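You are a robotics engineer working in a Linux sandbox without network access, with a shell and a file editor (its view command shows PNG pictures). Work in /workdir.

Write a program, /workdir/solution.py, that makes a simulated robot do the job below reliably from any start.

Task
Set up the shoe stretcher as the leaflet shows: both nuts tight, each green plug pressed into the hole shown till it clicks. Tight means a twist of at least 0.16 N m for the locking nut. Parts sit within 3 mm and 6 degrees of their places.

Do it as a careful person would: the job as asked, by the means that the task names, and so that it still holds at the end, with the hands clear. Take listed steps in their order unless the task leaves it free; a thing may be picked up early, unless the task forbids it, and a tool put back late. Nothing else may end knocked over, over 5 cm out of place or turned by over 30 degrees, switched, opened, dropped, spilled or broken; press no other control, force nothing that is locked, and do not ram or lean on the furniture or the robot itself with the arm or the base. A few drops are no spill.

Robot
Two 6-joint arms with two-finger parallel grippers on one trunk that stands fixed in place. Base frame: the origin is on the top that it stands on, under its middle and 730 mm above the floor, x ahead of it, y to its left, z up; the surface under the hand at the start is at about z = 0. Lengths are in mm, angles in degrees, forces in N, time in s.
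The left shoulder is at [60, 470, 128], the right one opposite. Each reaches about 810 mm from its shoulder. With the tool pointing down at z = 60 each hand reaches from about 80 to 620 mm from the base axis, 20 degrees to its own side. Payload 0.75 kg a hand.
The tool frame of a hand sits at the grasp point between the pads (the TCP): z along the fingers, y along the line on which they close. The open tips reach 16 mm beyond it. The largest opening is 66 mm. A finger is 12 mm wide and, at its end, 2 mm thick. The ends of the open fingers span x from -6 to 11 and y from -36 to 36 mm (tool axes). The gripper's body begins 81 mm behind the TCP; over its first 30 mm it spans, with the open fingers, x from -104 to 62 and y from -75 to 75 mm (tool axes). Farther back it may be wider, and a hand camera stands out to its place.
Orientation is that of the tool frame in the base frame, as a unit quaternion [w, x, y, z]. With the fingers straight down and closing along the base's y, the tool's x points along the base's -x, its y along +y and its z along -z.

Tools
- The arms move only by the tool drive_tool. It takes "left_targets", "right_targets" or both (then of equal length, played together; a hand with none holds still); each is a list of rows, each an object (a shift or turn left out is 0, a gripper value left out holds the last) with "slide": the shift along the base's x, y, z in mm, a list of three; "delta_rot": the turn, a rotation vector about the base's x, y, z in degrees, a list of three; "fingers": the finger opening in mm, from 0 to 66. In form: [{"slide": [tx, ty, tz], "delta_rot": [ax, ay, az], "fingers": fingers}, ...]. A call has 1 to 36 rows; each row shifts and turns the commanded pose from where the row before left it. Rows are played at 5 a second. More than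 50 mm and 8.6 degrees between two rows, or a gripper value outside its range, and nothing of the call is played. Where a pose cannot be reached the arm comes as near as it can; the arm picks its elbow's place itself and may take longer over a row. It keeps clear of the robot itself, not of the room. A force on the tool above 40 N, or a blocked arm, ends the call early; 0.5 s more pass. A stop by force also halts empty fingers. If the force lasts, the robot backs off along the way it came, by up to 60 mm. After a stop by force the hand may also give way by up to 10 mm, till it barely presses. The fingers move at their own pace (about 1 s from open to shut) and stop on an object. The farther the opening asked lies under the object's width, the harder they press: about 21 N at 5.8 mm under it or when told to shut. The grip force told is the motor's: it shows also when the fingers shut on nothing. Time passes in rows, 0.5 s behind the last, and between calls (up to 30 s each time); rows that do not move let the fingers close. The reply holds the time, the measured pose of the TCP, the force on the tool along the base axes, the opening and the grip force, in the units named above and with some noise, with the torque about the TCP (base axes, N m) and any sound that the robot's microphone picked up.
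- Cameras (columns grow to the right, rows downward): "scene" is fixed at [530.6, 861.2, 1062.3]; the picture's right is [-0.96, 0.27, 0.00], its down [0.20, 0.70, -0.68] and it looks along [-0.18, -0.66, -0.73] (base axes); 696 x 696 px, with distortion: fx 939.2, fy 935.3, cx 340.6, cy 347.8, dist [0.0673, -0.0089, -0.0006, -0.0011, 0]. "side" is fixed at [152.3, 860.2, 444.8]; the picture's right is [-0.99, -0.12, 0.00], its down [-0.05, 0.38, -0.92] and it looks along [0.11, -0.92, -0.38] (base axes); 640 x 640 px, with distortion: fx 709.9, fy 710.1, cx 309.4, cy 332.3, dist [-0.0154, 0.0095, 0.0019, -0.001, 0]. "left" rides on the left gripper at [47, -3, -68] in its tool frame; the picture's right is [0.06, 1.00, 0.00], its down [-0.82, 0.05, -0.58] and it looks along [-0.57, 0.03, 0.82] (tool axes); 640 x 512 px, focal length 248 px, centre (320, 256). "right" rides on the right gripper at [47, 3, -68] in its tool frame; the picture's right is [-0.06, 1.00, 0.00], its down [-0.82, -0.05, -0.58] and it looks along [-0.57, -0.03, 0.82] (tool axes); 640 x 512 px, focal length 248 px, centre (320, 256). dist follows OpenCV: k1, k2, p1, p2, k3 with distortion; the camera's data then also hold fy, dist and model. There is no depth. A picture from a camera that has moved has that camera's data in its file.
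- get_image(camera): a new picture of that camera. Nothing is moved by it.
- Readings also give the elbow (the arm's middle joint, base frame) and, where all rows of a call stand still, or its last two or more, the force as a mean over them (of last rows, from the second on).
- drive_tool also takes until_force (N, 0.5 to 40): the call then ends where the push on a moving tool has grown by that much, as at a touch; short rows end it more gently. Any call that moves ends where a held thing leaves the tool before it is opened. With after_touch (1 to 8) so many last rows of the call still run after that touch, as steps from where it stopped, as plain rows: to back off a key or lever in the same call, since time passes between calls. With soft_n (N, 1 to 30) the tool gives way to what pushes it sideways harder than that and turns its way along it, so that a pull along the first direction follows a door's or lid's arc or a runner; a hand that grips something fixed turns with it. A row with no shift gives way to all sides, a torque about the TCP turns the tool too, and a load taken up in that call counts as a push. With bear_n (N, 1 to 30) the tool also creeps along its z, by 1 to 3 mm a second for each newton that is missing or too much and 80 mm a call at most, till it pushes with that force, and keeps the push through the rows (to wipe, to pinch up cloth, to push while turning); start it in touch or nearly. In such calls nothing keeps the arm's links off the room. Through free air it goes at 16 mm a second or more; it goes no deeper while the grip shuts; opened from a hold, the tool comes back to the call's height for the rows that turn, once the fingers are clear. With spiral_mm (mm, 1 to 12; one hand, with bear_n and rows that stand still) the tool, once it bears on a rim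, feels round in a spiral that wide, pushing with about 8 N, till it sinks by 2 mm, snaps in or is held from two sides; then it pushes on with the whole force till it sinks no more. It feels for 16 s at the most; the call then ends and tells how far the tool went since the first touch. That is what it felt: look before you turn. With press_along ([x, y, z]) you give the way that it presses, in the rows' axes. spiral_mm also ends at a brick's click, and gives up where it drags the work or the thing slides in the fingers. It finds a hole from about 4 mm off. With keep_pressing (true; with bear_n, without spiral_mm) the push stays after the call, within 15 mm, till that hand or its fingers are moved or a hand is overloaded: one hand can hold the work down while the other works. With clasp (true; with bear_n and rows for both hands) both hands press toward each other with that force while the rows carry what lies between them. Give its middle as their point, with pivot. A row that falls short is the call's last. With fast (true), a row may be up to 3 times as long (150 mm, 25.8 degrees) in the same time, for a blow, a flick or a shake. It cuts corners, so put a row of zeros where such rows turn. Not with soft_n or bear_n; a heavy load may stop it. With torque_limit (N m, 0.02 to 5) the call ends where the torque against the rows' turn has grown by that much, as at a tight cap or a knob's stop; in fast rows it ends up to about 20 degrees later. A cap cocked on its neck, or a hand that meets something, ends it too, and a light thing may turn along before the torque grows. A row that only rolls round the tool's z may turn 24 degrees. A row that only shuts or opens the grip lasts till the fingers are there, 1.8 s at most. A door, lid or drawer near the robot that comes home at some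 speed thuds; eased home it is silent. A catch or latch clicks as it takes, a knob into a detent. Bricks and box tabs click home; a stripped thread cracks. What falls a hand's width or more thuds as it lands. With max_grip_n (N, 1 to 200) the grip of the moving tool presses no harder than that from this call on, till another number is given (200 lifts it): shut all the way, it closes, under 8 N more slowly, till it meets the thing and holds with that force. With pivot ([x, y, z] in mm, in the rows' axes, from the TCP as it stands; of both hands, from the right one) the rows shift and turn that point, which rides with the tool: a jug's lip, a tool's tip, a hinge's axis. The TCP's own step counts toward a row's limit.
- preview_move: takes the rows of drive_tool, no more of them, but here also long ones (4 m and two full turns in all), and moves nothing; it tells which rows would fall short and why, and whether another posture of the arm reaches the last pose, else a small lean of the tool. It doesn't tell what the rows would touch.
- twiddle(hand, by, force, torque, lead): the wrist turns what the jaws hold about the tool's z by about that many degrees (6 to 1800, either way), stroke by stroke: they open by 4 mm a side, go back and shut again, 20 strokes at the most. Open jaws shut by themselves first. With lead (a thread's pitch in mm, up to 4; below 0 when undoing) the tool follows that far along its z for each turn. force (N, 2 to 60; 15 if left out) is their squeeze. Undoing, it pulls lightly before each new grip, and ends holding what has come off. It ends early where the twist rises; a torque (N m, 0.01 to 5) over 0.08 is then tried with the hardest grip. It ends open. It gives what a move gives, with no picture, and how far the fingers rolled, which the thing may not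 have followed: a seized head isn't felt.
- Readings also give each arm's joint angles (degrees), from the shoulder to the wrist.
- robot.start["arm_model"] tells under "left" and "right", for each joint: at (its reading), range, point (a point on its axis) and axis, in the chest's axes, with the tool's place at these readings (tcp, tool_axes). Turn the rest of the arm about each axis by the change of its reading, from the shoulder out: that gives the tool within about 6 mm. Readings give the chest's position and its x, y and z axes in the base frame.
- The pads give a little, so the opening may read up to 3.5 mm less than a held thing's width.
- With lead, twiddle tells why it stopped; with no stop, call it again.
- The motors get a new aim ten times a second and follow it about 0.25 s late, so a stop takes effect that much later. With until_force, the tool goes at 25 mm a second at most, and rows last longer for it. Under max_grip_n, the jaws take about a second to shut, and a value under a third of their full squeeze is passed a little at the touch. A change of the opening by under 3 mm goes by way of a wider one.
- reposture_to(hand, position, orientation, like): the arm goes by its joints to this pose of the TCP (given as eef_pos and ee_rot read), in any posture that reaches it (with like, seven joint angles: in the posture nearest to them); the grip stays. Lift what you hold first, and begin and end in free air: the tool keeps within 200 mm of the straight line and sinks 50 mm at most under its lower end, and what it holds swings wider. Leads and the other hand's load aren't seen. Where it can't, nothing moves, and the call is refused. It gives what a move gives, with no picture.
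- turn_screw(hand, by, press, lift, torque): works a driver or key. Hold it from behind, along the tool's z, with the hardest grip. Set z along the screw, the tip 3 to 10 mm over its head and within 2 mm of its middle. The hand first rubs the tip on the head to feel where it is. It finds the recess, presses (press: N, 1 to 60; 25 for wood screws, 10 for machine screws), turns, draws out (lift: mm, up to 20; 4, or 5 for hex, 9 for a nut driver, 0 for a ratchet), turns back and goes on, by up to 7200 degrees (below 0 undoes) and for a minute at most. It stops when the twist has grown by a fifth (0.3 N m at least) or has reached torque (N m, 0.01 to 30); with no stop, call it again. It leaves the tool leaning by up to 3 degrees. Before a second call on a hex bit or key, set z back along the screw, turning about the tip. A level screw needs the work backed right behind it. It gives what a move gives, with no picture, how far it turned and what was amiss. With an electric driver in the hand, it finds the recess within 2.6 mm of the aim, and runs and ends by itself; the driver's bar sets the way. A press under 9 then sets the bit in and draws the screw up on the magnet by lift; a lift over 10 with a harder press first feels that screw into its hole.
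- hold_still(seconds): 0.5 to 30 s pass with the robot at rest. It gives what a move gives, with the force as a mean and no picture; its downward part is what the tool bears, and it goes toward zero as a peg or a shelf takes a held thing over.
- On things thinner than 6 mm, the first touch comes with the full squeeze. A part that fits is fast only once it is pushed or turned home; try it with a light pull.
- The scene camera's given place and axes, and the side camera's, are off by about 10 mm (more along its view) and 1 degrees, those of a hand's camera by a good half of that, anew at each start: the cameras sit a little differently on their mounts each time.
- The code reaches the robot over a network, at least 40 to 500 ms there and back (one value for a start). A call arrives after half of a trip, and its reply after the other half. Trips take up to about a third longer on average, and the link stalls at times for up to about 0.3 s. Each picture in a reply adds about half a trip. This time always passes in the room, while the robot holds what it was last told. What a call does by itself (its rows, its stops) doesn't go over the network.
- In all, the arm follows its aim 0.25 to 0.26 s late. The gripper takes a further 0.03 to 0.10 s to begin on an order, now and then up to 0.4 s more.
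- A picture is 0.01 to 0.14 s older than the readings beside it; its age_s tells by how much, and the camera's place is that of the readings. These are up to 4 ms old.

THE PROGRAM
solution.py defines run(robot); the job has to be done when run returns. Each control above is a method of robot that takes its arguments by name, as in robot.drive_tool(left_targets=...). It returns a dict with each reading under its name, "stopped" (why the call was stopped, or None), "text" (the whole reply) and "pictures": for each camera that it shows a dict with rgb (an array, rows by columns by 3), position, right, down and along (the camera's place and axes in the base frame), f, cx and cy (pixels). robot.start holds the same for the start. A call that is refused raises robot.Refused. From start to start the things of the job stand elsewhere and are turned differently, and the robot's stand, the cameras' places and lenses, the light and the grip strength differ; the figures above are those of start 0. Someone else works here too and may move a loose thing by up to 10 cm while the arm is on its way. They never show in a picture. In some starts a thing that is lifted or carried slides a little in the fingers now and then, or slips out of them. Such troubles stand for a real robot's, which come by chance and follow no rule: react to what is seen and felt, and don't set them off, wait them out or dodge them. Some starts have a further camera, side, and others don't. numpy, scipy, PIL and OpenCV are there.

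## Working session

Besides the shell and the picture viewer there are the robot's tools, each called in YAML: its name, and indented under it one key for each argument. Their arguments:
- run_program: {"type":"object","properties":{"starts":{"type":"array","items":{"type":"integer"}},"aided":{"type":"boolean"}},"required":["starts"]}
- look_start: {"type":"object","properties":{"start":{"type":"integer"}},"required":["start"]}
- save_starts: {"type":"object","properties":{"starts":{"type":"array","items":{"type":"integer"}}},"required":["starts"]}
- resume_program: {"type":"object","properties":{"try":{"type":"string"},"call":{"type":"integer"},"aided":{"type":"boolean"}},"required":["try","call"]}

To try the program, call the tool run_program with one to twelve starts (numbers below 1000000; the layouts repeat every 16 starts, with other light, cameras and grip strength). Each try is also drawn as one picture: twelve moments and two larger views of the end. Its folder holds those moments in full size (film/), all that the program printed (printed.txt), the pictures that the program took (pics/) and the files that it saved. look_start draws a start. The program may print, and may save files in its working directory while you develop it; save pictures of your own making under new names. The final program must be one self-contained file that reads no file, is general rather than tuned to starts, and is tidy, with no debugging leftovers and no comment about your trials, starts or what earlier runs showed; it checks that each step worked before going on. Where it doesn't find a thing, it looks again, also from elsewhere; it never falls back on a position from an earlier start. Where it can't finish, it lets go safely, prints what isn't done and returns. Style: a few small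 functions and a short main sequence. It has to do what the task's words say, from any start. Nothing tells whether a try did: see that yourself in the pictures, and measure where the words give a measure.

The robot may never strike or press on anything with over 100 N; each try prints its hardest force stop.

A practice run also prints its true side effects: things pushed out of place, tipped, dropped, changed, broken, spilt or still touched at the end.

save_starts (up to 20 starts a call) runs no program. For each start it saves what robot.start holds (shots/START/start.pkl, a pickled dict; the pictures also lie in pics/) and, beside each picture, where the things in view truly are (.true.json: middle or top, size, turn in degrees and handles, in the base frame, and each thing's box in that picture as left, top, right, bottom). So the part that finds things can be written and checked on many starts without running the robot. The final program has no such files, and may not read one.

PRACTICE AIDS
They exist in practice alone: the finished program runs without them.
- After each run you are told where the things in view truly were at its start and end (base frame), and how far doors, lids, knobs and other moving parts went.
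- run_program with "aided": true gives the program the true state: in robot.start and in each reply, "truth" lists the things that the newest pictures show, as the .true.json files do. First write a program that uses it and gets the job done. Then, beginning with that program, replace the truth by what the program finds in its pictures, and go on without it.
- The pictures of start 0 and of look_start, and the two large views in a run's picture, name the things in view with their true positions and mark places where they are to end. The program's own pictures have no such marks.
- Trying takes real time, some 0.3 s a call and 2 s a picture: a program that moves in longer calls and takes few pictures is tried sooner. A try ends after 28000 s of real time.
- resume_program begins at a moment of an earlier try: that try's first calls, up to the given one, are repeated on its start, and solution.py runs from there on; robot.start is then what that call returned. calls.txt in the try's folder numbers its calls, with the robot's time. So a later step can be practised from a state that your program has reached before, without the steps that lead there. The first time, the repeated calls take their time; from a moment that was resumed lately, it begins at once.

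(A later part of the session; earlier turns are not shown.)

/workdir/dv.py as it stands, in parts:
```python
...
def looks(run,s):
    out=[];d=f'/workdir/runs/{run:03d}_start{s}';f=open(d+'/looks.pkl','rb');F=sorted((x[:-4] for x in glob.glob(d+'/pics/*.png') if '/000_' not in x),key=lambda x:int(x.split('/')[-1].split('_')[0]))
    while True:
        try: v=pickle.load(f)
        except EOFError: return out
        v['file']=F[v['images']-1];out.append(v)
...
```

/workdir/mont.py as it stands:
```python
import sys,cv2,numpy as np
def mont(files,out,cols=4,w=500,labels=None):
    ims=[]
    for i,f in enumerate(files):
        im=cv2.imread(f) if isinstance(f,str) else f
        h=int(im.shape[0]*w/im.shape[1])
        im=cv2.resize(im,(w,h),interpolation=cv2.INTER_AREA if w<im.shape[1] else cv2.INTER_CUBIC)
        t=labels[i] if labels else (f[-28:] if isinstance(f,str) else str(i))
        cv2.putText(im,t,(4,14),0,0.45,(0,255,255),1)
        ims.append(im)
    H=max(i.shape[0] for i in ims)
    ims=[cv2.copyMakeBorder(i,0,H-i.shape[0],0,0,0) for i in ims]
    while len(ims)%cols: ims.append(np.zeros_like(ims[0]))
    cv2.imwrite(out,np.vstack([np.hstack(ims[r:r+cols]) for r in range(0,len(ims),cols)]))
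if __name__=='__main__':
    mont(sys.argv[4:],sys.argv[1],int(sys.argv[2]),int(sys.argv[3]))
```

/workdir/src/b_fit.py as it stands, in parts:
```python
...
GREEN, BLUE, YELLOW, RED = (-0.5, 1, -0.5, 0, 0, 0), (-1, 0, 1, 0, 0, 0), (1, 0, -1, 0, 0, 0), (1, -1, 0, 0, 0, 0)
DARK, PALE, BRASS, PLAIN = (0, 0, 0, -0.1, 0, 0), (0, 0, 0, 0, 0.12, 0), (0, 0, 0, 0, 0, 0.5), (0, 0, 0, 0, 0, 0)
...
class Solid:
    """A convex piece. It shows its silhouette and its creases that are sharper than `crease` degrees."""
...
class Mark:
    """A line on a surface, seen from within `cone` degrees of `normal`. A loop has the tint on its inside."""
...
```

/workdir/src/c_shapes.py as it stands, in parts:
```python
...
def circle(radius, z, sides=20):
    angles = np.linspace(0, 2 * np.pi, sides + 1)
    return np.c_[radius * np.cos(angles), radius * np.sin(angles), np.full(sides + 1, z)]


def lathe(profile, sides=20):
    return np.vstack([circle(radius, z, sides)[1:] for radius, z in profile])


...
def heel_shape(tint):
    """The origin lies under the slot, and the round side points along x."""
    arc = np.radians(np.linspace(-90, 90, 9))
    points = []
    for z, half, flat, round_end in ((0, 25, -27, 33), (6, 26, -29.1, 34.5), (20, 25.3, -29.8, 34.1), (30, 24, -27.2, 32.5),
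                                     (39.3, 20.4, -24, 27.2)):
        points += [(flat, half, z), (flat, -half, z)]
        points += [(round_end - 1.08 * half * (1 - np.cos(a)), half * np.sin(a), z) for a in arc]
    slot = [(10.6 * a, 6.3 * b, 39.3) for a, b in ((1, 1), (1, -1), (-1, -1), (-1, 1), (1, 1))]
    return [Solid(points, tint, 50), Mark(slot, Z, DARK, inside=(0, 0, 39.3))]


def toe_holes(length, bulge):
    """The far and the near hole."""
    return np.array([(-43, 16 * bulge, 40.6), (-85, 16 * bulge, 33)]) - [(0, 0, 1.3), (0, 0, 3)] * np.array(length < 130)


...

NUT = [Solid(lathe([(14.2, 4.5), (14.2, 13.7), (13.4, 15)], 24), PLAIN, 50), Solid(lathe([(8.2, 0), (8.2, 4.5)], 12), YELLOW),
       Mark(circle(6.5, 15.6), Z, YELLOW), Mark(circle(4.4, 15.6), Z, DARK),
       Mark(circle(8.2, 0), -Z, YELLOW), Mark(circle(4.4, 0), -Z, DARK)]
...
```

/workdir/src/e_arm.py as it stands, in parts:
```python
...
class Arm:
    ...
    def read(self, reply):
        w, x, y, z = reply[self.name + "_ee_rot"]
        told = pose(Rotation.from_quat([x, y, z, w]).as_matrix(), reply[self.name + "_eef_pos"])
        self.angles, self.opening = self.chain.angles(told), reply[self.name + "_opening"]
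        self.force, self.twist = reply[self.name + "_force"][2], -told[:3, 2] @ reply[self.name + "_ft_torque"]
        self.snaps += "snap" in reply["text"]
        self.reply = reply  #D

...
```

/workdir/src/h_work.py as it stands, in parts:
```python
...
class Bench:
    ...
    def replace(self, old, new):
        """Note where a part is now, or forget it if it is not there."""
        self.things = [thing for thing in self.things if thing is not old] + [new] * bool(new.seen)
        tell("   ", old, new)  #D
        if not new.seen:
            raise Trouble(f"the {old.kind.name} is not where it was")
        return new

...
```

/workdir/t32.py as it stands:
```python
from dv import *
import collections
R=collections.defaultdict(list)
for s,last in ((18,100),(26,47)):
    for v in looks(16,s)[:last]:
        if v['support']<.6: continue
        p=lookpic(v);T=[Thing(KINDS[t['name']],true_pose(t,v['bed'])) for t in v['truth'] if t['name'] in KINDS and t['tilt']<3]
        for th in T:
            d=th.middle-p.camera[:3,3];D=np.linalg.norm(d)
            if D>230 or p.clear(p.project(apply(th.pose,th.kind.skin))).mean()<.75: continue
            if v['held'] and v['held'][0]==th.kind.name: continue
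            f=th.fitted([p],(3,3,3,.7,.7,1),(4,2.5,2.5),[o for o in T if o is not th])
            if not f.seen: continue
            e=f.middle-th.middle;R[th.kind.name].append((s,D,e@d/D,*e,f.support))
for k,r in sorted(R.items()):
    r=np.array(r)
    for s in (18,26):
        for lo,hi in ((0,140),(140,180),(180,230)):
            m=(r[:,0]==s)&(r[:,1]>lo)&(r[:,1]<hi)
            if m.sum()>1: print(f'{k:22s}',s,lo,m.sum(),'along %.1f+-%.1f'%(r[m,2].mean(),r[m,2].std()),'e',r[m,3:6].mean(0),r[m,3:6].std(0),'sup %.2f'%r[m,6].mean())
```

View /workdir/tmp/m.png

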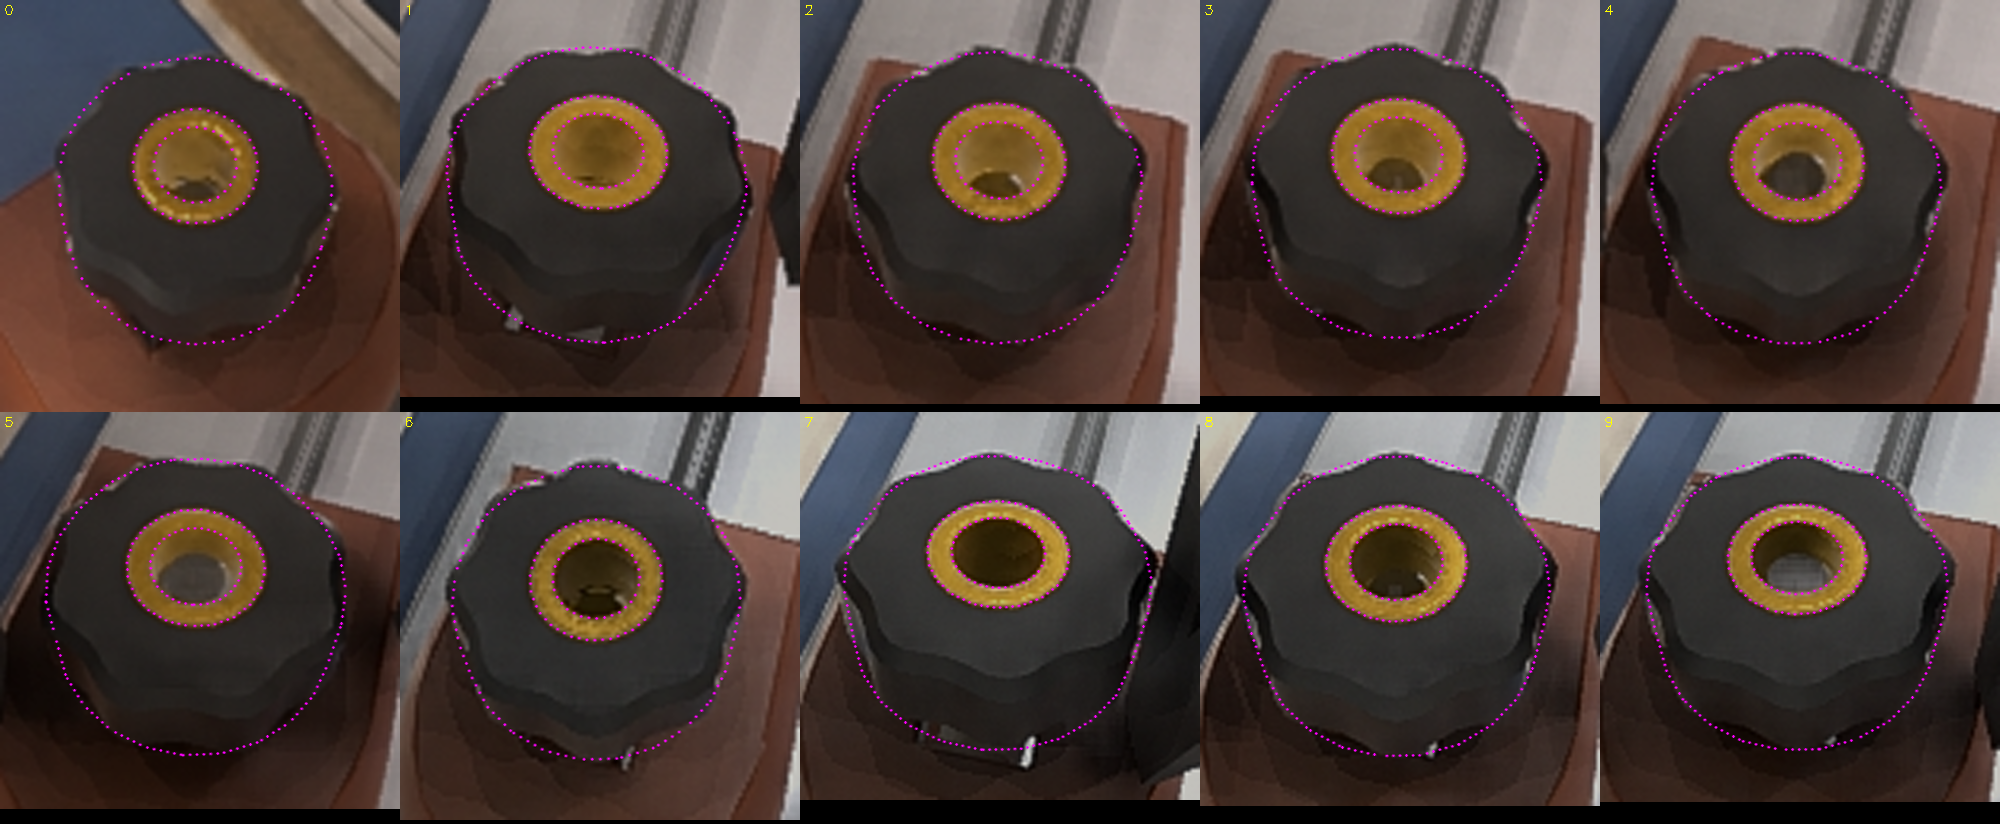

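```bash
cd /workdir && python3 - <<'E'
s=open('src/c_shapes.py').read()
a=s.index('    points = []\n    for z, half, flat');b=s.index('def toe_holes')
s=s[:a]+'''    plan = np.r_[[(-32, 25.6), (-32, -25.6)], np.c_[4.1 + 27.9 * np.cos(arc), 25.6 * np.sin(arc)]]
    points = [(1.8 + scale * x, scale * y, z) for z, scale in ((0, 0.965), (5.6, 1.01), (29, 0.96), (40, 0.805)) for x, y in plan]
    slot = [(10.5 * a, 6.3 * b, 40) for a, b in ((1, 1), (1, -1), (-1, -1), (-1, 1), (1, 1))]
    return [Solid(points, tint, 50), Mark(slot, Z, DARK, inside=(0, 0, 40))]


'''+s[b:]
s=s.replace("lathe([(14.2, 4.5), (14.2, 13.7), (13.4, 15)], 24)","lathe([(14.7, 4.5), (14.7, 14), (13.5, 16)], 24)").replace("Mark(circle(6.5, 15.6), Z, YELLOW), Mark(circle(4.4, 15.6), Z, DARK)","Mark(circle(6.7, 16.2), Z, YELLOW), Mark(circle(4.4, 16.2), Z, DARK)")
open('src/c_shapes.py','w').write(s)
E
python3 t32.py; cat t29.py
```

```text
dark heel block        18 0 46 along -0.5+-0.5 e [ 0.23 -0.09  0.6 ] [0.33 0.37 0.43] sup 0.86
dark heel block        18 140 3 along 0.8+-0.7 e [ 0.64  0.   -0.6 ] [0.55 0.38 0.62] sup 0.89
dark heel block        26 0 4 along -0.1+-0.2 e [ 0.62 -0.04  0.29] [0.55 0.51 0.09] sup 0.90
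locking nut            18 0 13 along -0.8+-0.6 e [-0.33  0.09  1.07] [0.56 0.53 0.62] sup 0.68
locking nut            18 140 3 along 1.2+-0.2 e [ 0.71  0.67 -0.89] [0.78 0.34 0.35] sup 0.79
locking nut            26 0 12 along -0.5+-0.8 e [-0.53 -0.71  0.81] [0.67 0.95 0.58] sup 0.72
locking nut            26 140 6 along 0.3+-0.8 e [ 0.17 -1.76 -0.51] [0.34 0.39 0.38] sup 0.80
pale heel block        18 0 3 along 0.0+-0.2 e [0.35 0.04 0.2 ] [0.41 0.19 0.02] sup 0.88
pale heel block        18 180 6 along -0.2+-0.2 e [ 0.74 -0.31  0.18] [0.53 0.54 0.26] sup 0.88
pale heel block        26 0 3 along 0.1+-0.1 e [0.37 0.07 0.16] [0.13 0.14 0.12] sup 0.85
from dv import *
exec(open('devlib.py').read())
ims=[];lab=[]
for s in map(int,sys.argv[1:] or (16,17,19,21,22,23,27,28,30,31)):
    bed=pickle.load(open(f'runs/015_start{s}/log.pkl','rb'))[-1]['bed'];V=[v for v in views(15,s) if v['tag']=='close'];o=[];t0=time.process_time()
    for i in range(0,len(V)-2,3):
        v=V[i];c=[t for t in V[i+2]['truth'] if t['name']==v['name'] and np.linalg.norm(apply(inv(bed),t['centre'])-v['centre'])<3]
        if not c: o.append('moved');continue
        t=c[0];kind=NUTS if 'nut' in t['name'] else PLUGS;TRIED.clear()
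        P=[V[i+k]['pic'] for k in range(3)];b=way_of_lying(kind,P,v['centre']+[2,-2,0],())
        S=[(sum(f.score for f in F),max(F,key=lambda f:f.score)) for F in TRIED[0][1]];first=max(x[0] for x in S);second=max(x[0] for x in S if angle_between(x[1].pose[:3,2],b.pose[:3,2])>30)
        o.append('%s%d>%d %.2f %d/%d%s'%(t['name'][0],t['tilt'],b.tilt,b.support,first,second,' BAD' if abs(b.tilt-t['tilt'])>8 else ''))
        if abs(b.tilt-t['tilt'])>8:
            for p in P: ims.append(draw(p,[(kind.shape,inv(p.camera)@b.pose)],200,crop=True,pad=12));lab.append(str(s)+' '+o[-1])
    print(s,'%.1fs'%(time.process_time()-t0),' | '.join(o))
if ims: mont(ims,'tmp/m.png',6,200,lab)
```

```bash
cd /workdir && grep -n "GOAL\|pressed\|plug at\|TROUBLE\|snap" runs/016_start18/log.txt | tail -42 | cut -c1-150; n=$(grep -n "pressed" runs/016_start18/log.txt | tail -1 | cut -d: -f1); sed -n "$((n-42)),$((n+3))p" runs/016_start18/log.txt | cut -c1-150
```

```text
30:GOAL pale heel block True t166
346:GOAL dark heel block False t1013
425:  TROUBLE the locking nut is not where it was
426:GOAL locking nut False t1301
498:  TROUBLE the locking nut is not where it was
499:GOAL locking nut False t1555
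502:  TROUBLE the long pale toe block is not where it was
524:GOAL long pale toe block True t1622
528:  TROUBLE the short pale toe block is not where it was
550:GOAL short pale toe block True t1685
573:GOAL long dark toe block True t1742
576:  TROUBLE the short dark toe block is not where it was
598:GOAL short dark toe block True t1809
651:   [1443 drive_tool t1957] right joints allow a turn about the tool's z of: [160.0, -180.0] | heard: snap | stops so far: 1, the hardest at 40 N
687:  TROUBLE the plug does not go in
883:  TROUBLE the plug does not go in
978:  TROUBLE the plug does not go in
1123:  TROUBLE the plug does not go in
1211:  TROUBLE the plug does not go in
1225:GOAL plug False t3271
1349:  TROUBLE the plug does not go in
1369:  TROUBLE the plug is not where it was
1376:  TROUBLE stopped in row 7 (left hand): the force on the tool passed its limit at 40 N (the readings are from after the stop); the commanded pose
1458:   [2916 drive_tool t3785] right joints allow a turn about the tool's z of: [170.0, -170.0] | heard: snap | stops so far: 3, the hardest at 42 N
1473:    pressed 1 open 7.3 grip 0.4 F [ -6.4 -12.6  28.7]
1475:    plug at [-0.5 -0.   2.3]
1476:GOAL plug True t3803
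1511:  TROUBLE the plug is not where it was
1573:   [3155 drive_tool t4116] left joints allow a turn about the tool's z of: [170.0, -170.0] | heard: snap | stops so far: 3, the hardest at 42 N
1584:    pressed 1 open 6.4 grip 0.2 F [-5.4 10.4 29. ]
1586:    plug at [ 0.3 -0.2 -0. ]
1587:GOAL plug True t4133
1626:   [3261 drive_tool t4271] left joints allow a turn about the tool's z of: [170.0, -170.0] | heard: snap | stops so far: 3, the hardest at 42 N
1640:    pressed 1 open 6.7 grip 0.0 F [-6.  12.5 29.4]
1642:    plug at [-0.2  0.1  1.1]
1643:GOAL plug True t4292
    #511 held sup 1.04 d [-0.6  0.   0.6 -0.  -0.3 -0.1] off [-17.9 -12.   39.    0.9  -0.6  -1.3] | true [ 0.2 -1.6 -0.8] t2
    #512 long pale toe block sup 1.02 at [ 9.2 63.2 40.5] t0 d [-0.2  0.2 -0.1  0.4  0.1  0.2] | true [ 0.6 -1.1  0.1] t0 y-93
    #512 held sup 1.05 d [ 0.  -0.   0.1 -0.  -0.1  0. ] off [-0.  -1.1 12.7 -0.5 -0.6  0. ] | true [-0.3 -0.7 -0.4] t1
      lower [-0.  -1.1 12.7 -0.5 -0.6  0. ] F 2.0
      lower [ 0.9  0.3 12.9 -0.1 -0.9 -0.1] F 0.5
      lower [-0.4  1.3 10.6  0.4 -0.5  0. ] F -2.9
      lower [ 0.7 -1.1 11.1 -0.1 -1.  -0.1] F 1.6
      lower [ 0.3 -1.3  9.1  0.1 -0.8 -0.3] F 1.9
      lower [-0.1 -0.2  7.6  0.7 -0.7  0.2] F 2.9
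      lower [-0.1 -0.5  6.3  0.7 -0.6  0.2] F 2.7
      lower [-0.  -0.3  5.8  0.7 -0.6  0.2] F 6.2
      lower [ 0.   0.   5.3  0.8 -0.6  0.2] F 3.5
      lower [-0.  -0.1  4.3  0.9 -0.4  0.2] F 6.1
      lower [-0.  -0.2  4.2  0.9 -0.4  0.1] F 8.9
      lower [-0.  -0.2  4.   0.9 -0.4  0.1] F 8.3
    peck (0, 0) gap 4.0 open 18.6 grip 20.5 F [-1.9  5.6  8.3]
    #513 plug sup 1.05 at [-33.4  47.3  76.1] t0 d [0.6 0.3 2.3] | true [-1. -1.  1.] t2
    #514 long pale toe block sup 0.98 at [ 9.  62.8 40.6] t0 d [-0.2 -0.4  0.2 -0.5  0.1 -0.1] | true [ 0.8 -1.1 -0.4] t0 y-93
    #514 plug sup 1.04 at [-33.5  46.4  76.7] t1 d [-0.2 -1.   0.6] | true [-0.9 -0.   0.4] t2
      lower [-0.3 -0.4 11.  -0.2 -0.1 -0. ] F 2.2
      lower [-0.3  0.  10.  -0.2  0.1 -0. ] F 2.6
      lower [-0.4 -0.1  8.  -0.2  0.1  0. ] F 3.9
      lower [-0.7  0.4  3.4  0.3  0.5  0. ] F 0.0
      lower [ 0.6 -0.6  3.2  0.3  0.1 -0.1] F 4.2
      lower [ 0.7 -2.   2.7  0.3 -0.4 -0.5] F 6.7
      lower [-0.3 -0.9  2.8  1.  -0.4  0. ] F 9.4
      lower [ 0.4 -1.6  1.8  0.9 -1.   0. ] F 9.9
      lower [-0.1 -0.8  0.5  1.4 -1.  -0.3] F 5.9
   [3261 drive_tool t4271] left joints allow a turn about the tool's z of: [170.0, -170.0] | heard: snap | stops so far: 3, the hardest at 42 N
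      lower [ 0.5 -0.9 -0.3  1.7 -1.4  0.1] F 8.9
      lower [ 0.1  0.3 -0.9  2.1 -1.2  0. ] F 8.3
      lower [-0.1  0.6 -1.   2.1 -1.2 -0. ] F 10.4
      lower [ 0.1 -0.5 -1.   2.  -1.2  0.1] F 14.4
      lower [ 0.1 -0.4 -1.1  2.  -1.1  0.1] F 15.4
      lower [ 0.2 -0.3 -1.1  2.  -1.1  0.1] F 19.9
      lower [ 0.2 -0.4 -1.2  2.  -1.1  0.1] F 22.0
      lower [ 0.3 -0.4 -1.2  2.  -1.1  0.1] F 21.2
      lower [ 0.3 -0.4 -1.2  2.  -1.1  0.2] F 24.4
      lower [ 0.4 -0.4 -1.2  2.  -1.1  0.2] F 23.8
      lower [ 0.4 -0.5 -1.2  2.  -1.1  0.3] F 25.6
      lower [ 0.5 -0.5 -1.2  2.  -1.1  0.3] F 26.5
      lower [ 0.5 -0.6 -1.3  2.  -1.1  0.3] F 29.4
    pressed 1 open 6.7 grip 0.0 F [-6.  12.5 29.4]
    #515 plug sup 1.05 at [-34.3  47.1  75.3] t0 d [-0.7  0.7 -1.4] | true [ 0.9 -0.7 -2.2] t0
    plug at [-0.2  0.1  1.1]
GOAL plug True t4292
```

```bash
cd /workdir && sed -n '1226,1275p;1345,1385p;1505,1520p' runs/016_start18/log.txt | grep -v "look#" | cut -c1-150
```

```text
    #391 plug sup 1.05 at [  -2.9 -243.5   11.8] t0 d [-0.9  1.1  0.3] | true [6.6 0.4 0.3] t0
  move t3296 plug right [ 1.1  0.1  1.  -7.5] [  -3. -244.   26.] -> [-74. -47.  66.] tilt 0
    #392 plug sup 1.05 at [  -5.8 -245.5   12.1] t0 d [-2.9 -1.9  0.2] | true [9.5 2.3 0. ] t0
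    #393 plug sup 1.04 at [  -6.4 -246.    12.5] t1 d [-0.6 -0.4  0.5] | true [10.1  2.8 -0.4] t0
    at [-0.5 -0.1 -0.9 -0.3  0.2 -0. ]
    shut [-0.   0.3 -1.  -0.6  0.3 -0.1] open 18.9 grip 21.2 F [-2.7 -3.7 -0.1]
    #396 held sup 1.05 d [ 0.8 -0.1 -1.   0.4  1.5 -0. ] off [-1.5  0.1 31.2 -0.   1.4 -0.4] | true [ 7.6  2.8 -1.1] t4
    #399 held sup 1.05 d [ 0.1 -0.  -0.1  0.1  0.2 -0. ] off [-1.8  0.3 13.1 -0.1  0.6  0.1] | true [ 8.1  1.6 -2. ] t4
      lower [-1.8  0.3 13.1 -0.1  0.6  0.1] F 2.3
      lower [-0.8  0.2 11.5 -0.3 -0.  -0. ] F 0.2
      lower [-0.2  0.6 10.2 -0.6 -0.3  0.3] F 2.7
      lower [-0.3 -0.1  8.3 -0.9 -0.2  0.2] F 1.5
      lower [-0.2 -0.1  8.1 -0.9 -0.2  0. ] F 3.7
      lower [-0.3 -0.2  7.8 -1.1 -0.3 -0.1] F 5.8
      lower [-0.6 -0.2  7.9 -1.1 -0.3 -0.1] F 8.6
      lower [-0.4 -0.   7.8 -1.4 -0.3  0.2] F 11.0
      lower [-0.3  0.3  7.7 -1.3 -0.3  0.2] F 13.5
    peck (0, 0) gap 7.7 open 18.7 grip 20.8 F [-0.2  0.  13.5]
    #402 held sup 1.05 d [ 0.1 -0.1 -0.   0.2  1.  -0. ] off [-0.2  0.3 16.4 -1.7  1.   0.1] | true [ 7.4  2.3 -1.4] t5
    #405 held sup 1.05 d [ 0.1  0.  -0.1  0.1  0.1 -0. ] off [-0.2 -0.1 13.5 -0.5  0.  -0.2] | true [ 7.6  1.9 -1.5] t4
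      lower [-0.2 -0.1 13.5 -0.5  0.  -0.2] F 0.6
      lower [-1.9 -1.6 10.2 -0.9  0.5 -0.3] F 1.6
      lower [-0.6  0.   8.5 -0.7 -0.1  0. ] F 1.1
      lower [-0.5  0.4  8.2 -0.7 -0.1  0. ] F 3.5
      lower [-0.4  0.2  8.  -0.9 -0.5  0.1] F 5.0
      lower [-0.5  0.2  7.9 -1.  -0.5  0.4] F 8.5
      lower [-0.4  0.3  7.8 -1.4 -1.   0.6] F 9.8
      lower [-0.3  0.9  7.8 -1.6 -0.9  0.5] F 12.7
    peck (0, 0) gap 7.8 open 18.7 grip 20.7 F [-4.6 -6.3 12.7]
    #408 held sup 1.05 d [ 0.  -0.1  0.   0.2  0.3 -0. ] off [ 3.3  0.5 16.4 -1.9 -0.2  0.1] | true [ 7.2  2.3 -1.3] t6
      lower [ 0.   1.   7.8 -0.8 -0.   0.5] F 8.1
      lower [-0.3 -0.7  7.9 -1.3 -0.2  0.4] F 8.8
      lower [ 0.1 -0.1  7.8 -1.3 -0.4  0. ] F 12.3
    peck (0, -1) gap 7.8 open 18.7 grip 20.5 F [-1.2 -0.1 12.3]
  TROUBLE the plug does not go in
    #430 held sup 1.05 d [-0.4 -0.   0.4  0.1 -0.5 -0.1] off [ 6.1  2.2 30.5  1.2  0.1 -1.8] | true [ 0.2  1.6 -0.4] t4
    #431 held sup 1.05 d [ 0.   0.  -0.  -0.  -0.1 -0. ] off [-0.8  0.8 10.2  0.5  0.1  0.1] | true [ 0.2  0.4 -0.1] t4
      lower [-0.8  0.8 10.2  0.5  0.1  0.1] F 3.0
      lower [ 0.4  1.2  8.2  1.  -0.1  0. ] F 3.1
      lower [-0.5 -0.5  6.5  0.6  0.1  0.1] F 2.3
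      lower [ 0.8 -0.1  4.1  0.6 -0.2  0. ] F 1.5
      lower [ 1.1  0.2  2.   0.6 -0.2 -0.1] F 0.9
      lower [ 0.3  0.5  1.8  0.7 -0.2  0.2] F 3.0
      lower [ 0.8  1.5  1.4  0.8 -0.2  0.2] F 3.1
      lower [-0.5 -1.1  0.3  0.1  0.3 -0. ] F 3.7
    peck (0, 0) gap 0.3 open 18.7 grip 20.6 F [-0.9 -3.7  3.7]
    #432 plug sup 1.05 at [-207.4  -33.4    1.6] t0 d [-1.5  0.6  1.6] | true [ 0.9  0.5 -1.5] t0
    #437 plug sup 0.00 at [ -57.3 -109.6   67.2] t135 d [-14.  -13.7 -35.2] | true [17.7 12.8 23.5] t1
  TROUBLE the plug is not where it was
  survey 0 [('plug', -196.0, 82.0, 16.0, 1.05), ('plug', -202.0, 264.0, 15.0, 1.04), ('plug', -207.0, -33.0, 16.0, 1.05), ('plug', -211.0, -24.0, 12.0
   [2752 drive_tool t3582] left joints allow a turn about the tool's z of: [150.0, -200.0] | stops so far: 3, the hardest at 42 N | stopped in row 7 (
  TROUBLE stopped in row 7 (left hand): the force on the tool passed its limit at 40 N (the readings are from after the stop); the commanded pose is n
    #445 plug sup 1.05 at [-206.   -29.9    0.3] t0 d [ 1.5  3.5 -1.3] | true [-0.6 -2.9 -0.2] t0
  move t3560 plug right [ 1.5  0.5  1.  -7.5] [-206.  -30.   15.] -> [-74. -47.  66.] tilt 0
    #446 plug sup 1.06 at [-207.3  -29.5    0.3] t0 d [-1.3  0.5  0. ] | true [ 0.7 -3.4 -0.2] t0
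    #447 plug sup 1.05 at [-207.1  -29.3    0.6] t0 d [0.1 0.2 0.3] | true [ 0.6 -3.6 -0.5] t0
    at [-0.1  0.7 -0.4 -0.1 -0.3  0.5]
      lower [-0.7 -0.4  5.5  1.7 -1.1 -0.1] F 10.3
      lower [-0.5 -0.3  5.4  2.3 -1.3 -0.2] F 9.8
      lower [-0.2 -0.4  5.3  2.5 -1.6 -0.1] F 12.7
    peck (0, 0) gap 5.3 open 18.4 grip 21.0 F [-7.   6.5 12.7]
    #477 plug sup 0.00 at [-75.7  97.1  62.9] t0 d [-0.6  0.3 -1.1] | true [-127.9  -14.6  -62.8] t0
  TROUBLE the plug is not where it was
  survey 0 [('plug', -196.0, 82.0, 16.0, 1.05), ('plug', -211.0, -24.0, 12.0, 1.04), ('plug', -76.0, -47.0, 84.0, 1.05)]
```

```bash
cd /workdir && sed -n '1477,1511p' runs/016_start18/log.txt | cut -c1-150; cat > t36.py <<'E'
from dv import *
L=looks(16,18)
mont([cv2.imread(L[n-1]['file']+'.png') for n in (474,475,476,477,478,479)],'tmp/m.png',3,640,[str(n) for n in range(474,480)])
print([(t['centre'],t['tilt']) for n in (476,477,479) for t in L[n-1]['truth'] if 'plug' in t['name']])
E
python3 t36.py
```

```text
      look#467 left sup 0.84 n 129 [ 0.3 -0.3  0.3 -0.   0.  -0.1] moving 0.63
      look#468 left sup 0.94 n 303 [-0.2 -0.6  0.1 -0.1  0.1 -0.2] moving 0.35
    #468 plug sup 1.05 at [-203.2  264.4   -0.5] t0 d [-0.9  0.3 -1.1] | true [-14.9  -0.5   0.6] t0
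  move t3831 plug left [ 0.8  0.1  0.7 -7.5] [-203.  264.   14.] -> [-75.  97.  64.] tilt 0
      look#469 left sup 0.97 n 286 [ 0.1  0.8 -0.6 -0.1  0.1  0. ] moving 0.75
    #469 plug sup 1.05 at [-203.3  264.9   -0.3] t0 d [-0.1  0.5  0.2] | true [-14.8  -1.    0.4] t0
      look#470 left sup 0.94 n 223 [ 0.5  0.1 -0.4 -0.   0.  -0.1] moving 0.63
    #470 plug sup 1.05 at [-202.9  265.2   -0.1] t0 d [0.3 0.3 0.2] | true [-15.1  -1.3   0.2] t0
    at [ 0.3  0.  -0.5  0.3 -0.3 -0.1]
    shut [ 0.5 -0.1 -0.3  0.3 -0.5 -0. ] open 18.8 grip 20.8 F [0.2 1.  0.7]
      look#471 left sup 0.26 n 118 [ 0.8  0.4  0.4  0.1 -0.1  0.2] moving 0.07
      look#472 left sup 0.25 n 115 [ 0.  0.  0.  0. -0.  0.] moving 0.04
      look#473 left sup 0.26 n 119 [ 0.  0.  0.  0. -0.  0.] moving 0.01
    #473 held sup 1.02 d [-0.4 -0.1  0.   0.1 -0.7  0. ] off [ 1.   0.5 31.3 -0.1 -1.3 -0. ] | true [-8.1  4.6 -0.2] t3
      look#474 left sup 0.27 n 107 [ 0.  0.  0.  0. -0.  0.] moving 0.08
      look#475 left sup 0.29 n 101 [ 0.  0.  0.  0. -0.  0.] moving 0.01
      look#476 left sup 0.33 n 99 [ 0.  0.  0.  0. -0.  0.] moving 0.00
    #476 held sup 1.02 d [-0.2  0.1  0.3  0.  -0.2 -0. ] off [-0.6  0.8 13.5  0.2  0.2 -0.1] | true [-7.8  4.3 -0.4] t3
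      lower [-0.6  0.8 13.5  0.2  0.2 -0.1] F -0.9
      lower [ 0.8 -2.2 13.1 -0.4 -0.1  0. ] F 1.8
      lower [-0.1 -0.6 11.2  0.1  0.2  0. ] F 0.8
      lower [ 0.2  1.1  9.6  0.7 -0.  -0.6] F 0.3
      lower [ 1.4 -0.5  6.7  0.5 -0.2  0.4] F 1.1
      lower [ 0.9 -0.9  6.5  0.5 -0.2 -0.3] F 3.3
      lower [-1.2  1.3  5.9  1.1  0.4 -0. ] F 3.6
      lower [-0.1 -0.7  5.7  0.9 -0.1 -0.1] F 7.8
      lower [-0.6 -0.1  5.5  1.2 -0.2  0.1] F 6.6
      lower [-0.8 -0.3  5.5  1.4 -0.5 -0.1] F 7.9
      lower [-0.7 -0.4  5.5  1.7 -1.1 -0.1] F 10.3
      lower [-0.5 -0.3  5.4  2.3 -1.3 -0.2] F 9.8
      lower [-0.2 -0.4  5.3  2.5 -1.6 -0.1] F 12.7
    peck (0, 0) gap 5.3 open 18.4 grip 21.0 F [-7.   6.5 12.7]
      look#477 left sup 0.80 n 190 [-7.5  3.2  0.4 -0.1  0.   2.5] moving 0.19
    #477 plug sup 0.00 at [-75.7  97.1  62.9] t0 d [-0.6  0.3 -1.1] | true [-127.9  -14.6  -62.8] t0
  TROUBLE the plug is not where it was
[([274.0, 90.0, 88.0], 3), ([154.0, 77.0, 11.0], 0), ([276.0, -59.0, 76.0], 0), ([315.0, -111.0, 83.0], 1), ([152.0, 158.0, 9.0], 45), ([154.0, 77.0, 11.0], 0), ([276.0, -59.0, 76.0], 0), ([316.0, -111.0, 83.0], 1), ([152.0, 158.0, 9.0], 45), ([154.0, 77.0, 11.0], 0), ([276.0, -59.0, 76.0], 0), ([316.0, -111.0, 83.0], 1)]
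```

View /workdir/tmp/m.png

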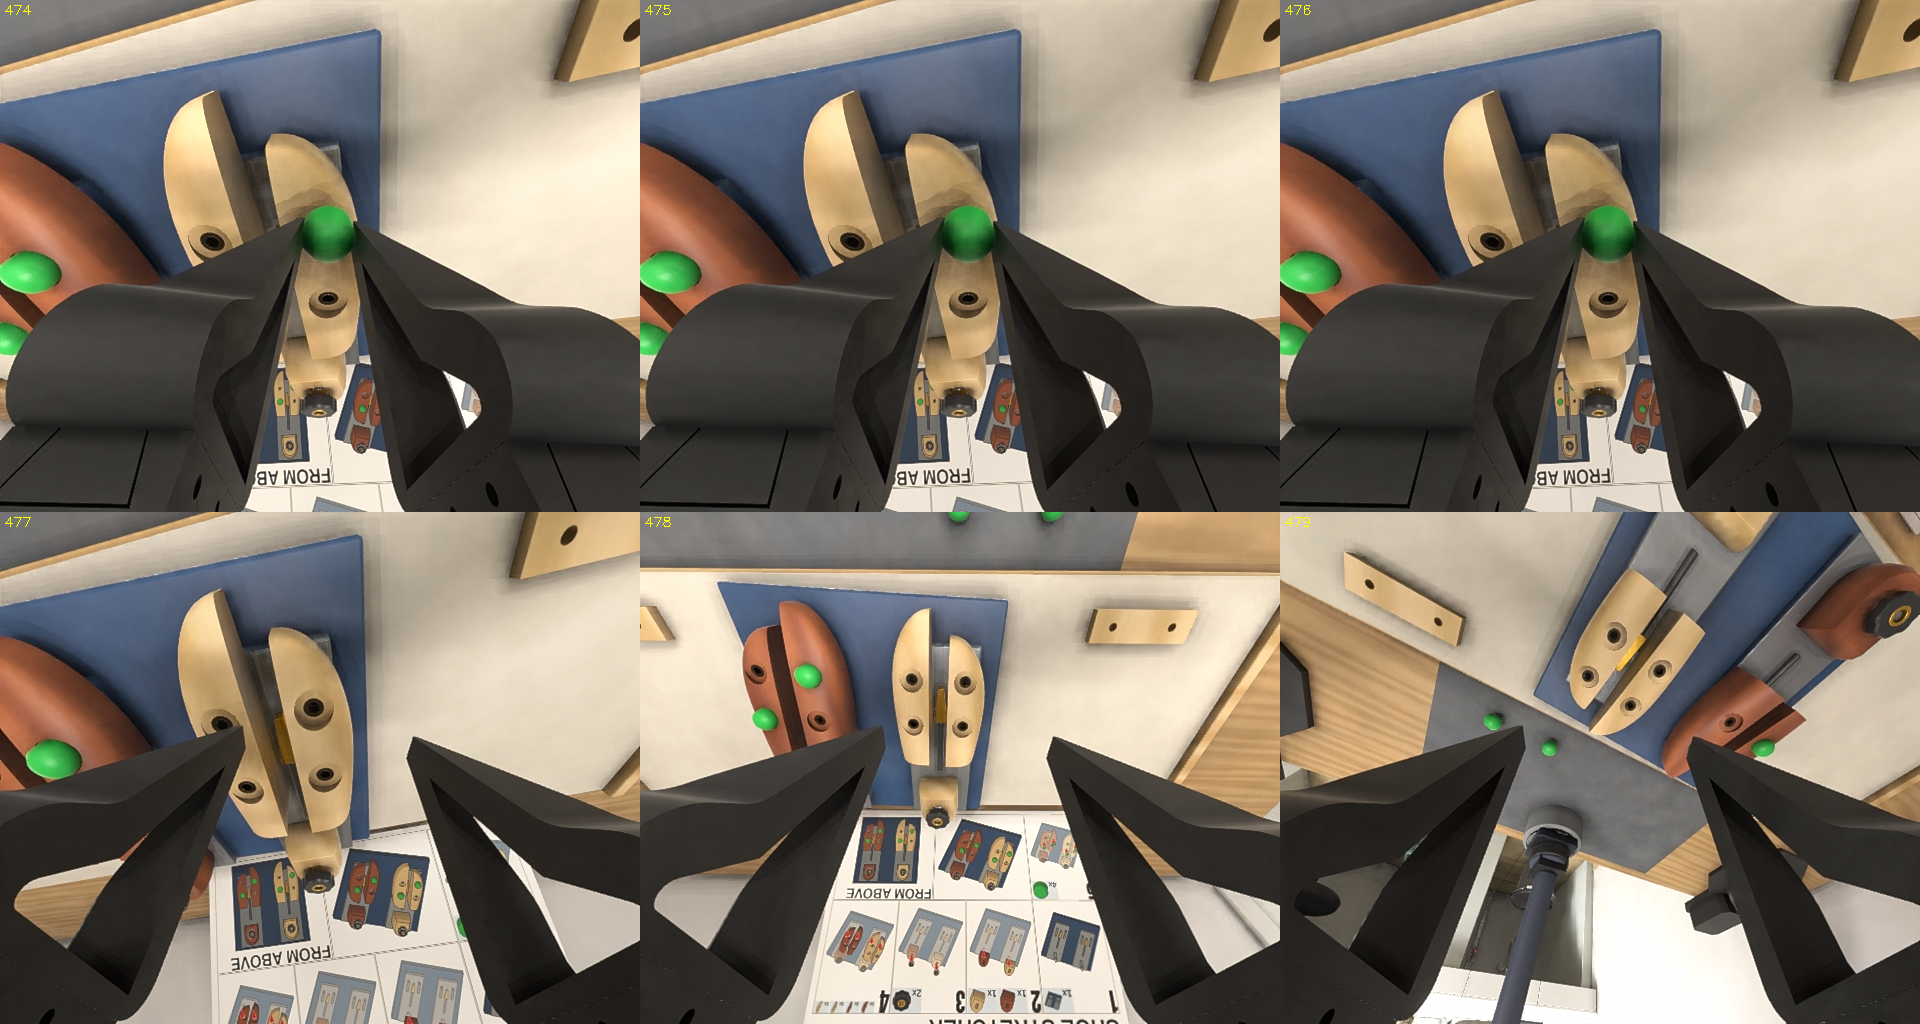

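```bash
cd /workdir && cat > t36.py <<'E'
from dv import *
L=looks(16,18)
for v in L[435:446]: print(v['n'],v['hand'],v['call'],v['tool'][:3,3].round(),v['tool'][:3,2].round(2),v['angles'].round(),round(v['support'],2))
E
python3 t36.py; sed -n '2742,2762p' runs/016_start18/calls.txt | tr '\n' ';'; sed -n '1371,1376p' runs/016_start18/log.txt | cut -c1-420
```

```text
436 right 2735 [ -62. -140.  160.] [ 0.01  0.02 -1.  ] [55.  7. 94. -1. 76. -9.] 0.59
437 right 2737 [-65. -43. 162.] [ 0.01 -0.02 -1.  ] [ 62.  24.  68.  -1.  87. 118.] 0.55
438 right 2739 [-53. -93. 237.] [ 0.01 -0.   -1.  ] [58. 16. 67. -1. 96. 53.] 0.58
439 right 2741 [-13. -92. 242.] [-0.02  0.01 -1.  ] [  53.   22.   57.    1.  100. -101.] 0.48
440 right 2742 [-13. -89. 242.] [-0.02  0.02 -1.  ] [  53.   22.   57.    1.  100. -101.] 0.51
441 left 2746 [-239.  -83.   75.] [ 0.01  0.02 -1.  ] [ 86.  51.  39.  -4.  93. 146.] 0.78
442 left 2750 [-211.  -13.   26.] [ 0.01 -0.05 -1.  ] [81. 33. 81. -3. 64.  2.] 0.87
443 left 2757 [-152.  -53.   74.] [-0.02  0.01 -1.  ] [  76.   46.   49.   -2.   87. -125.] 0.55
444 left 2761 [-218.   25.   81.] [ 0.   -0.02 -1.  ] [81. 23. 86. -3. 70.  1.] 0.81
445 left 2765 [-236.  -82.   74.] [-0.    0.02 -1.  ] [ 85.  52.  37.  -3.  93. 145.] 0.79
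446 right 2770 [-203.  -36.   73.] [-0.03  0.13 -0.99] [ 78.  15. 100.   4.  56. -34.] 0.86
2742 3553.1 s get_image;2743 3560.0 s drive_tool;2744 3565.3 s drive_tool;2745 3567.0 s drive_tool;2746 3567.3 s get_image;2747 3569.3 s drive_tool;2748 3575.1 s drive_tool;2749 3577.2 s drive_tool;2750 3577.4 s get_image;2751 3579.6 s drive_tool;2752 3581.7 s drive_tool;2753 3583.6 s drive_tool;2754 3585.4 s drive_tool;2755 3589.8 s drive_tool;2756 3591.4 s drive_tool;2757 3591.7 s get_image;2758 3593.2 s drive_tool;2759 3598.5 s drive_tool;2760 3599.9 s drive_tool;2761 3600.2 s get_image;2762 3601.5 s drive_tool;      look#439 right sup 0.48 n 275 [ 0.2  0.2 -0.   0.1 -0.   0. ] moving 0.18
      look#440 right sup 0.51 n 281 [ 0.1  3.6 -0.3  0.1 -0.1 -0. ] moving 0.00
  survey 0 [('plug', -196.0, 82.0, 16.0, 1.05), ('plug', -202.0, 264.0, 15.0, 1.04), ('plug', -207.0, -33.0, 16.0, 1.05), ('plug', -211.0, -24.0, 12.0, 1.04)]
      look#441 left sup 0.78 n 216 [ 1.3  0.   0.2 -0.1 -0.  -0. ] moving 0.40
   [2752 drive_tool t3582] left joints allow a turn about the tool's z of: [150.0, -200.0] | stops so far: 3, the hardest at 42 N | stopped in row 7 (left hand): the force on the tool passed its limit at 40 N (the readings are 
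  TROUBLE stopped in row 7 (left hand): the force on the tool passed its limit at 40 N (the readings are from after the stop); the commanded pose is now the measured one
```

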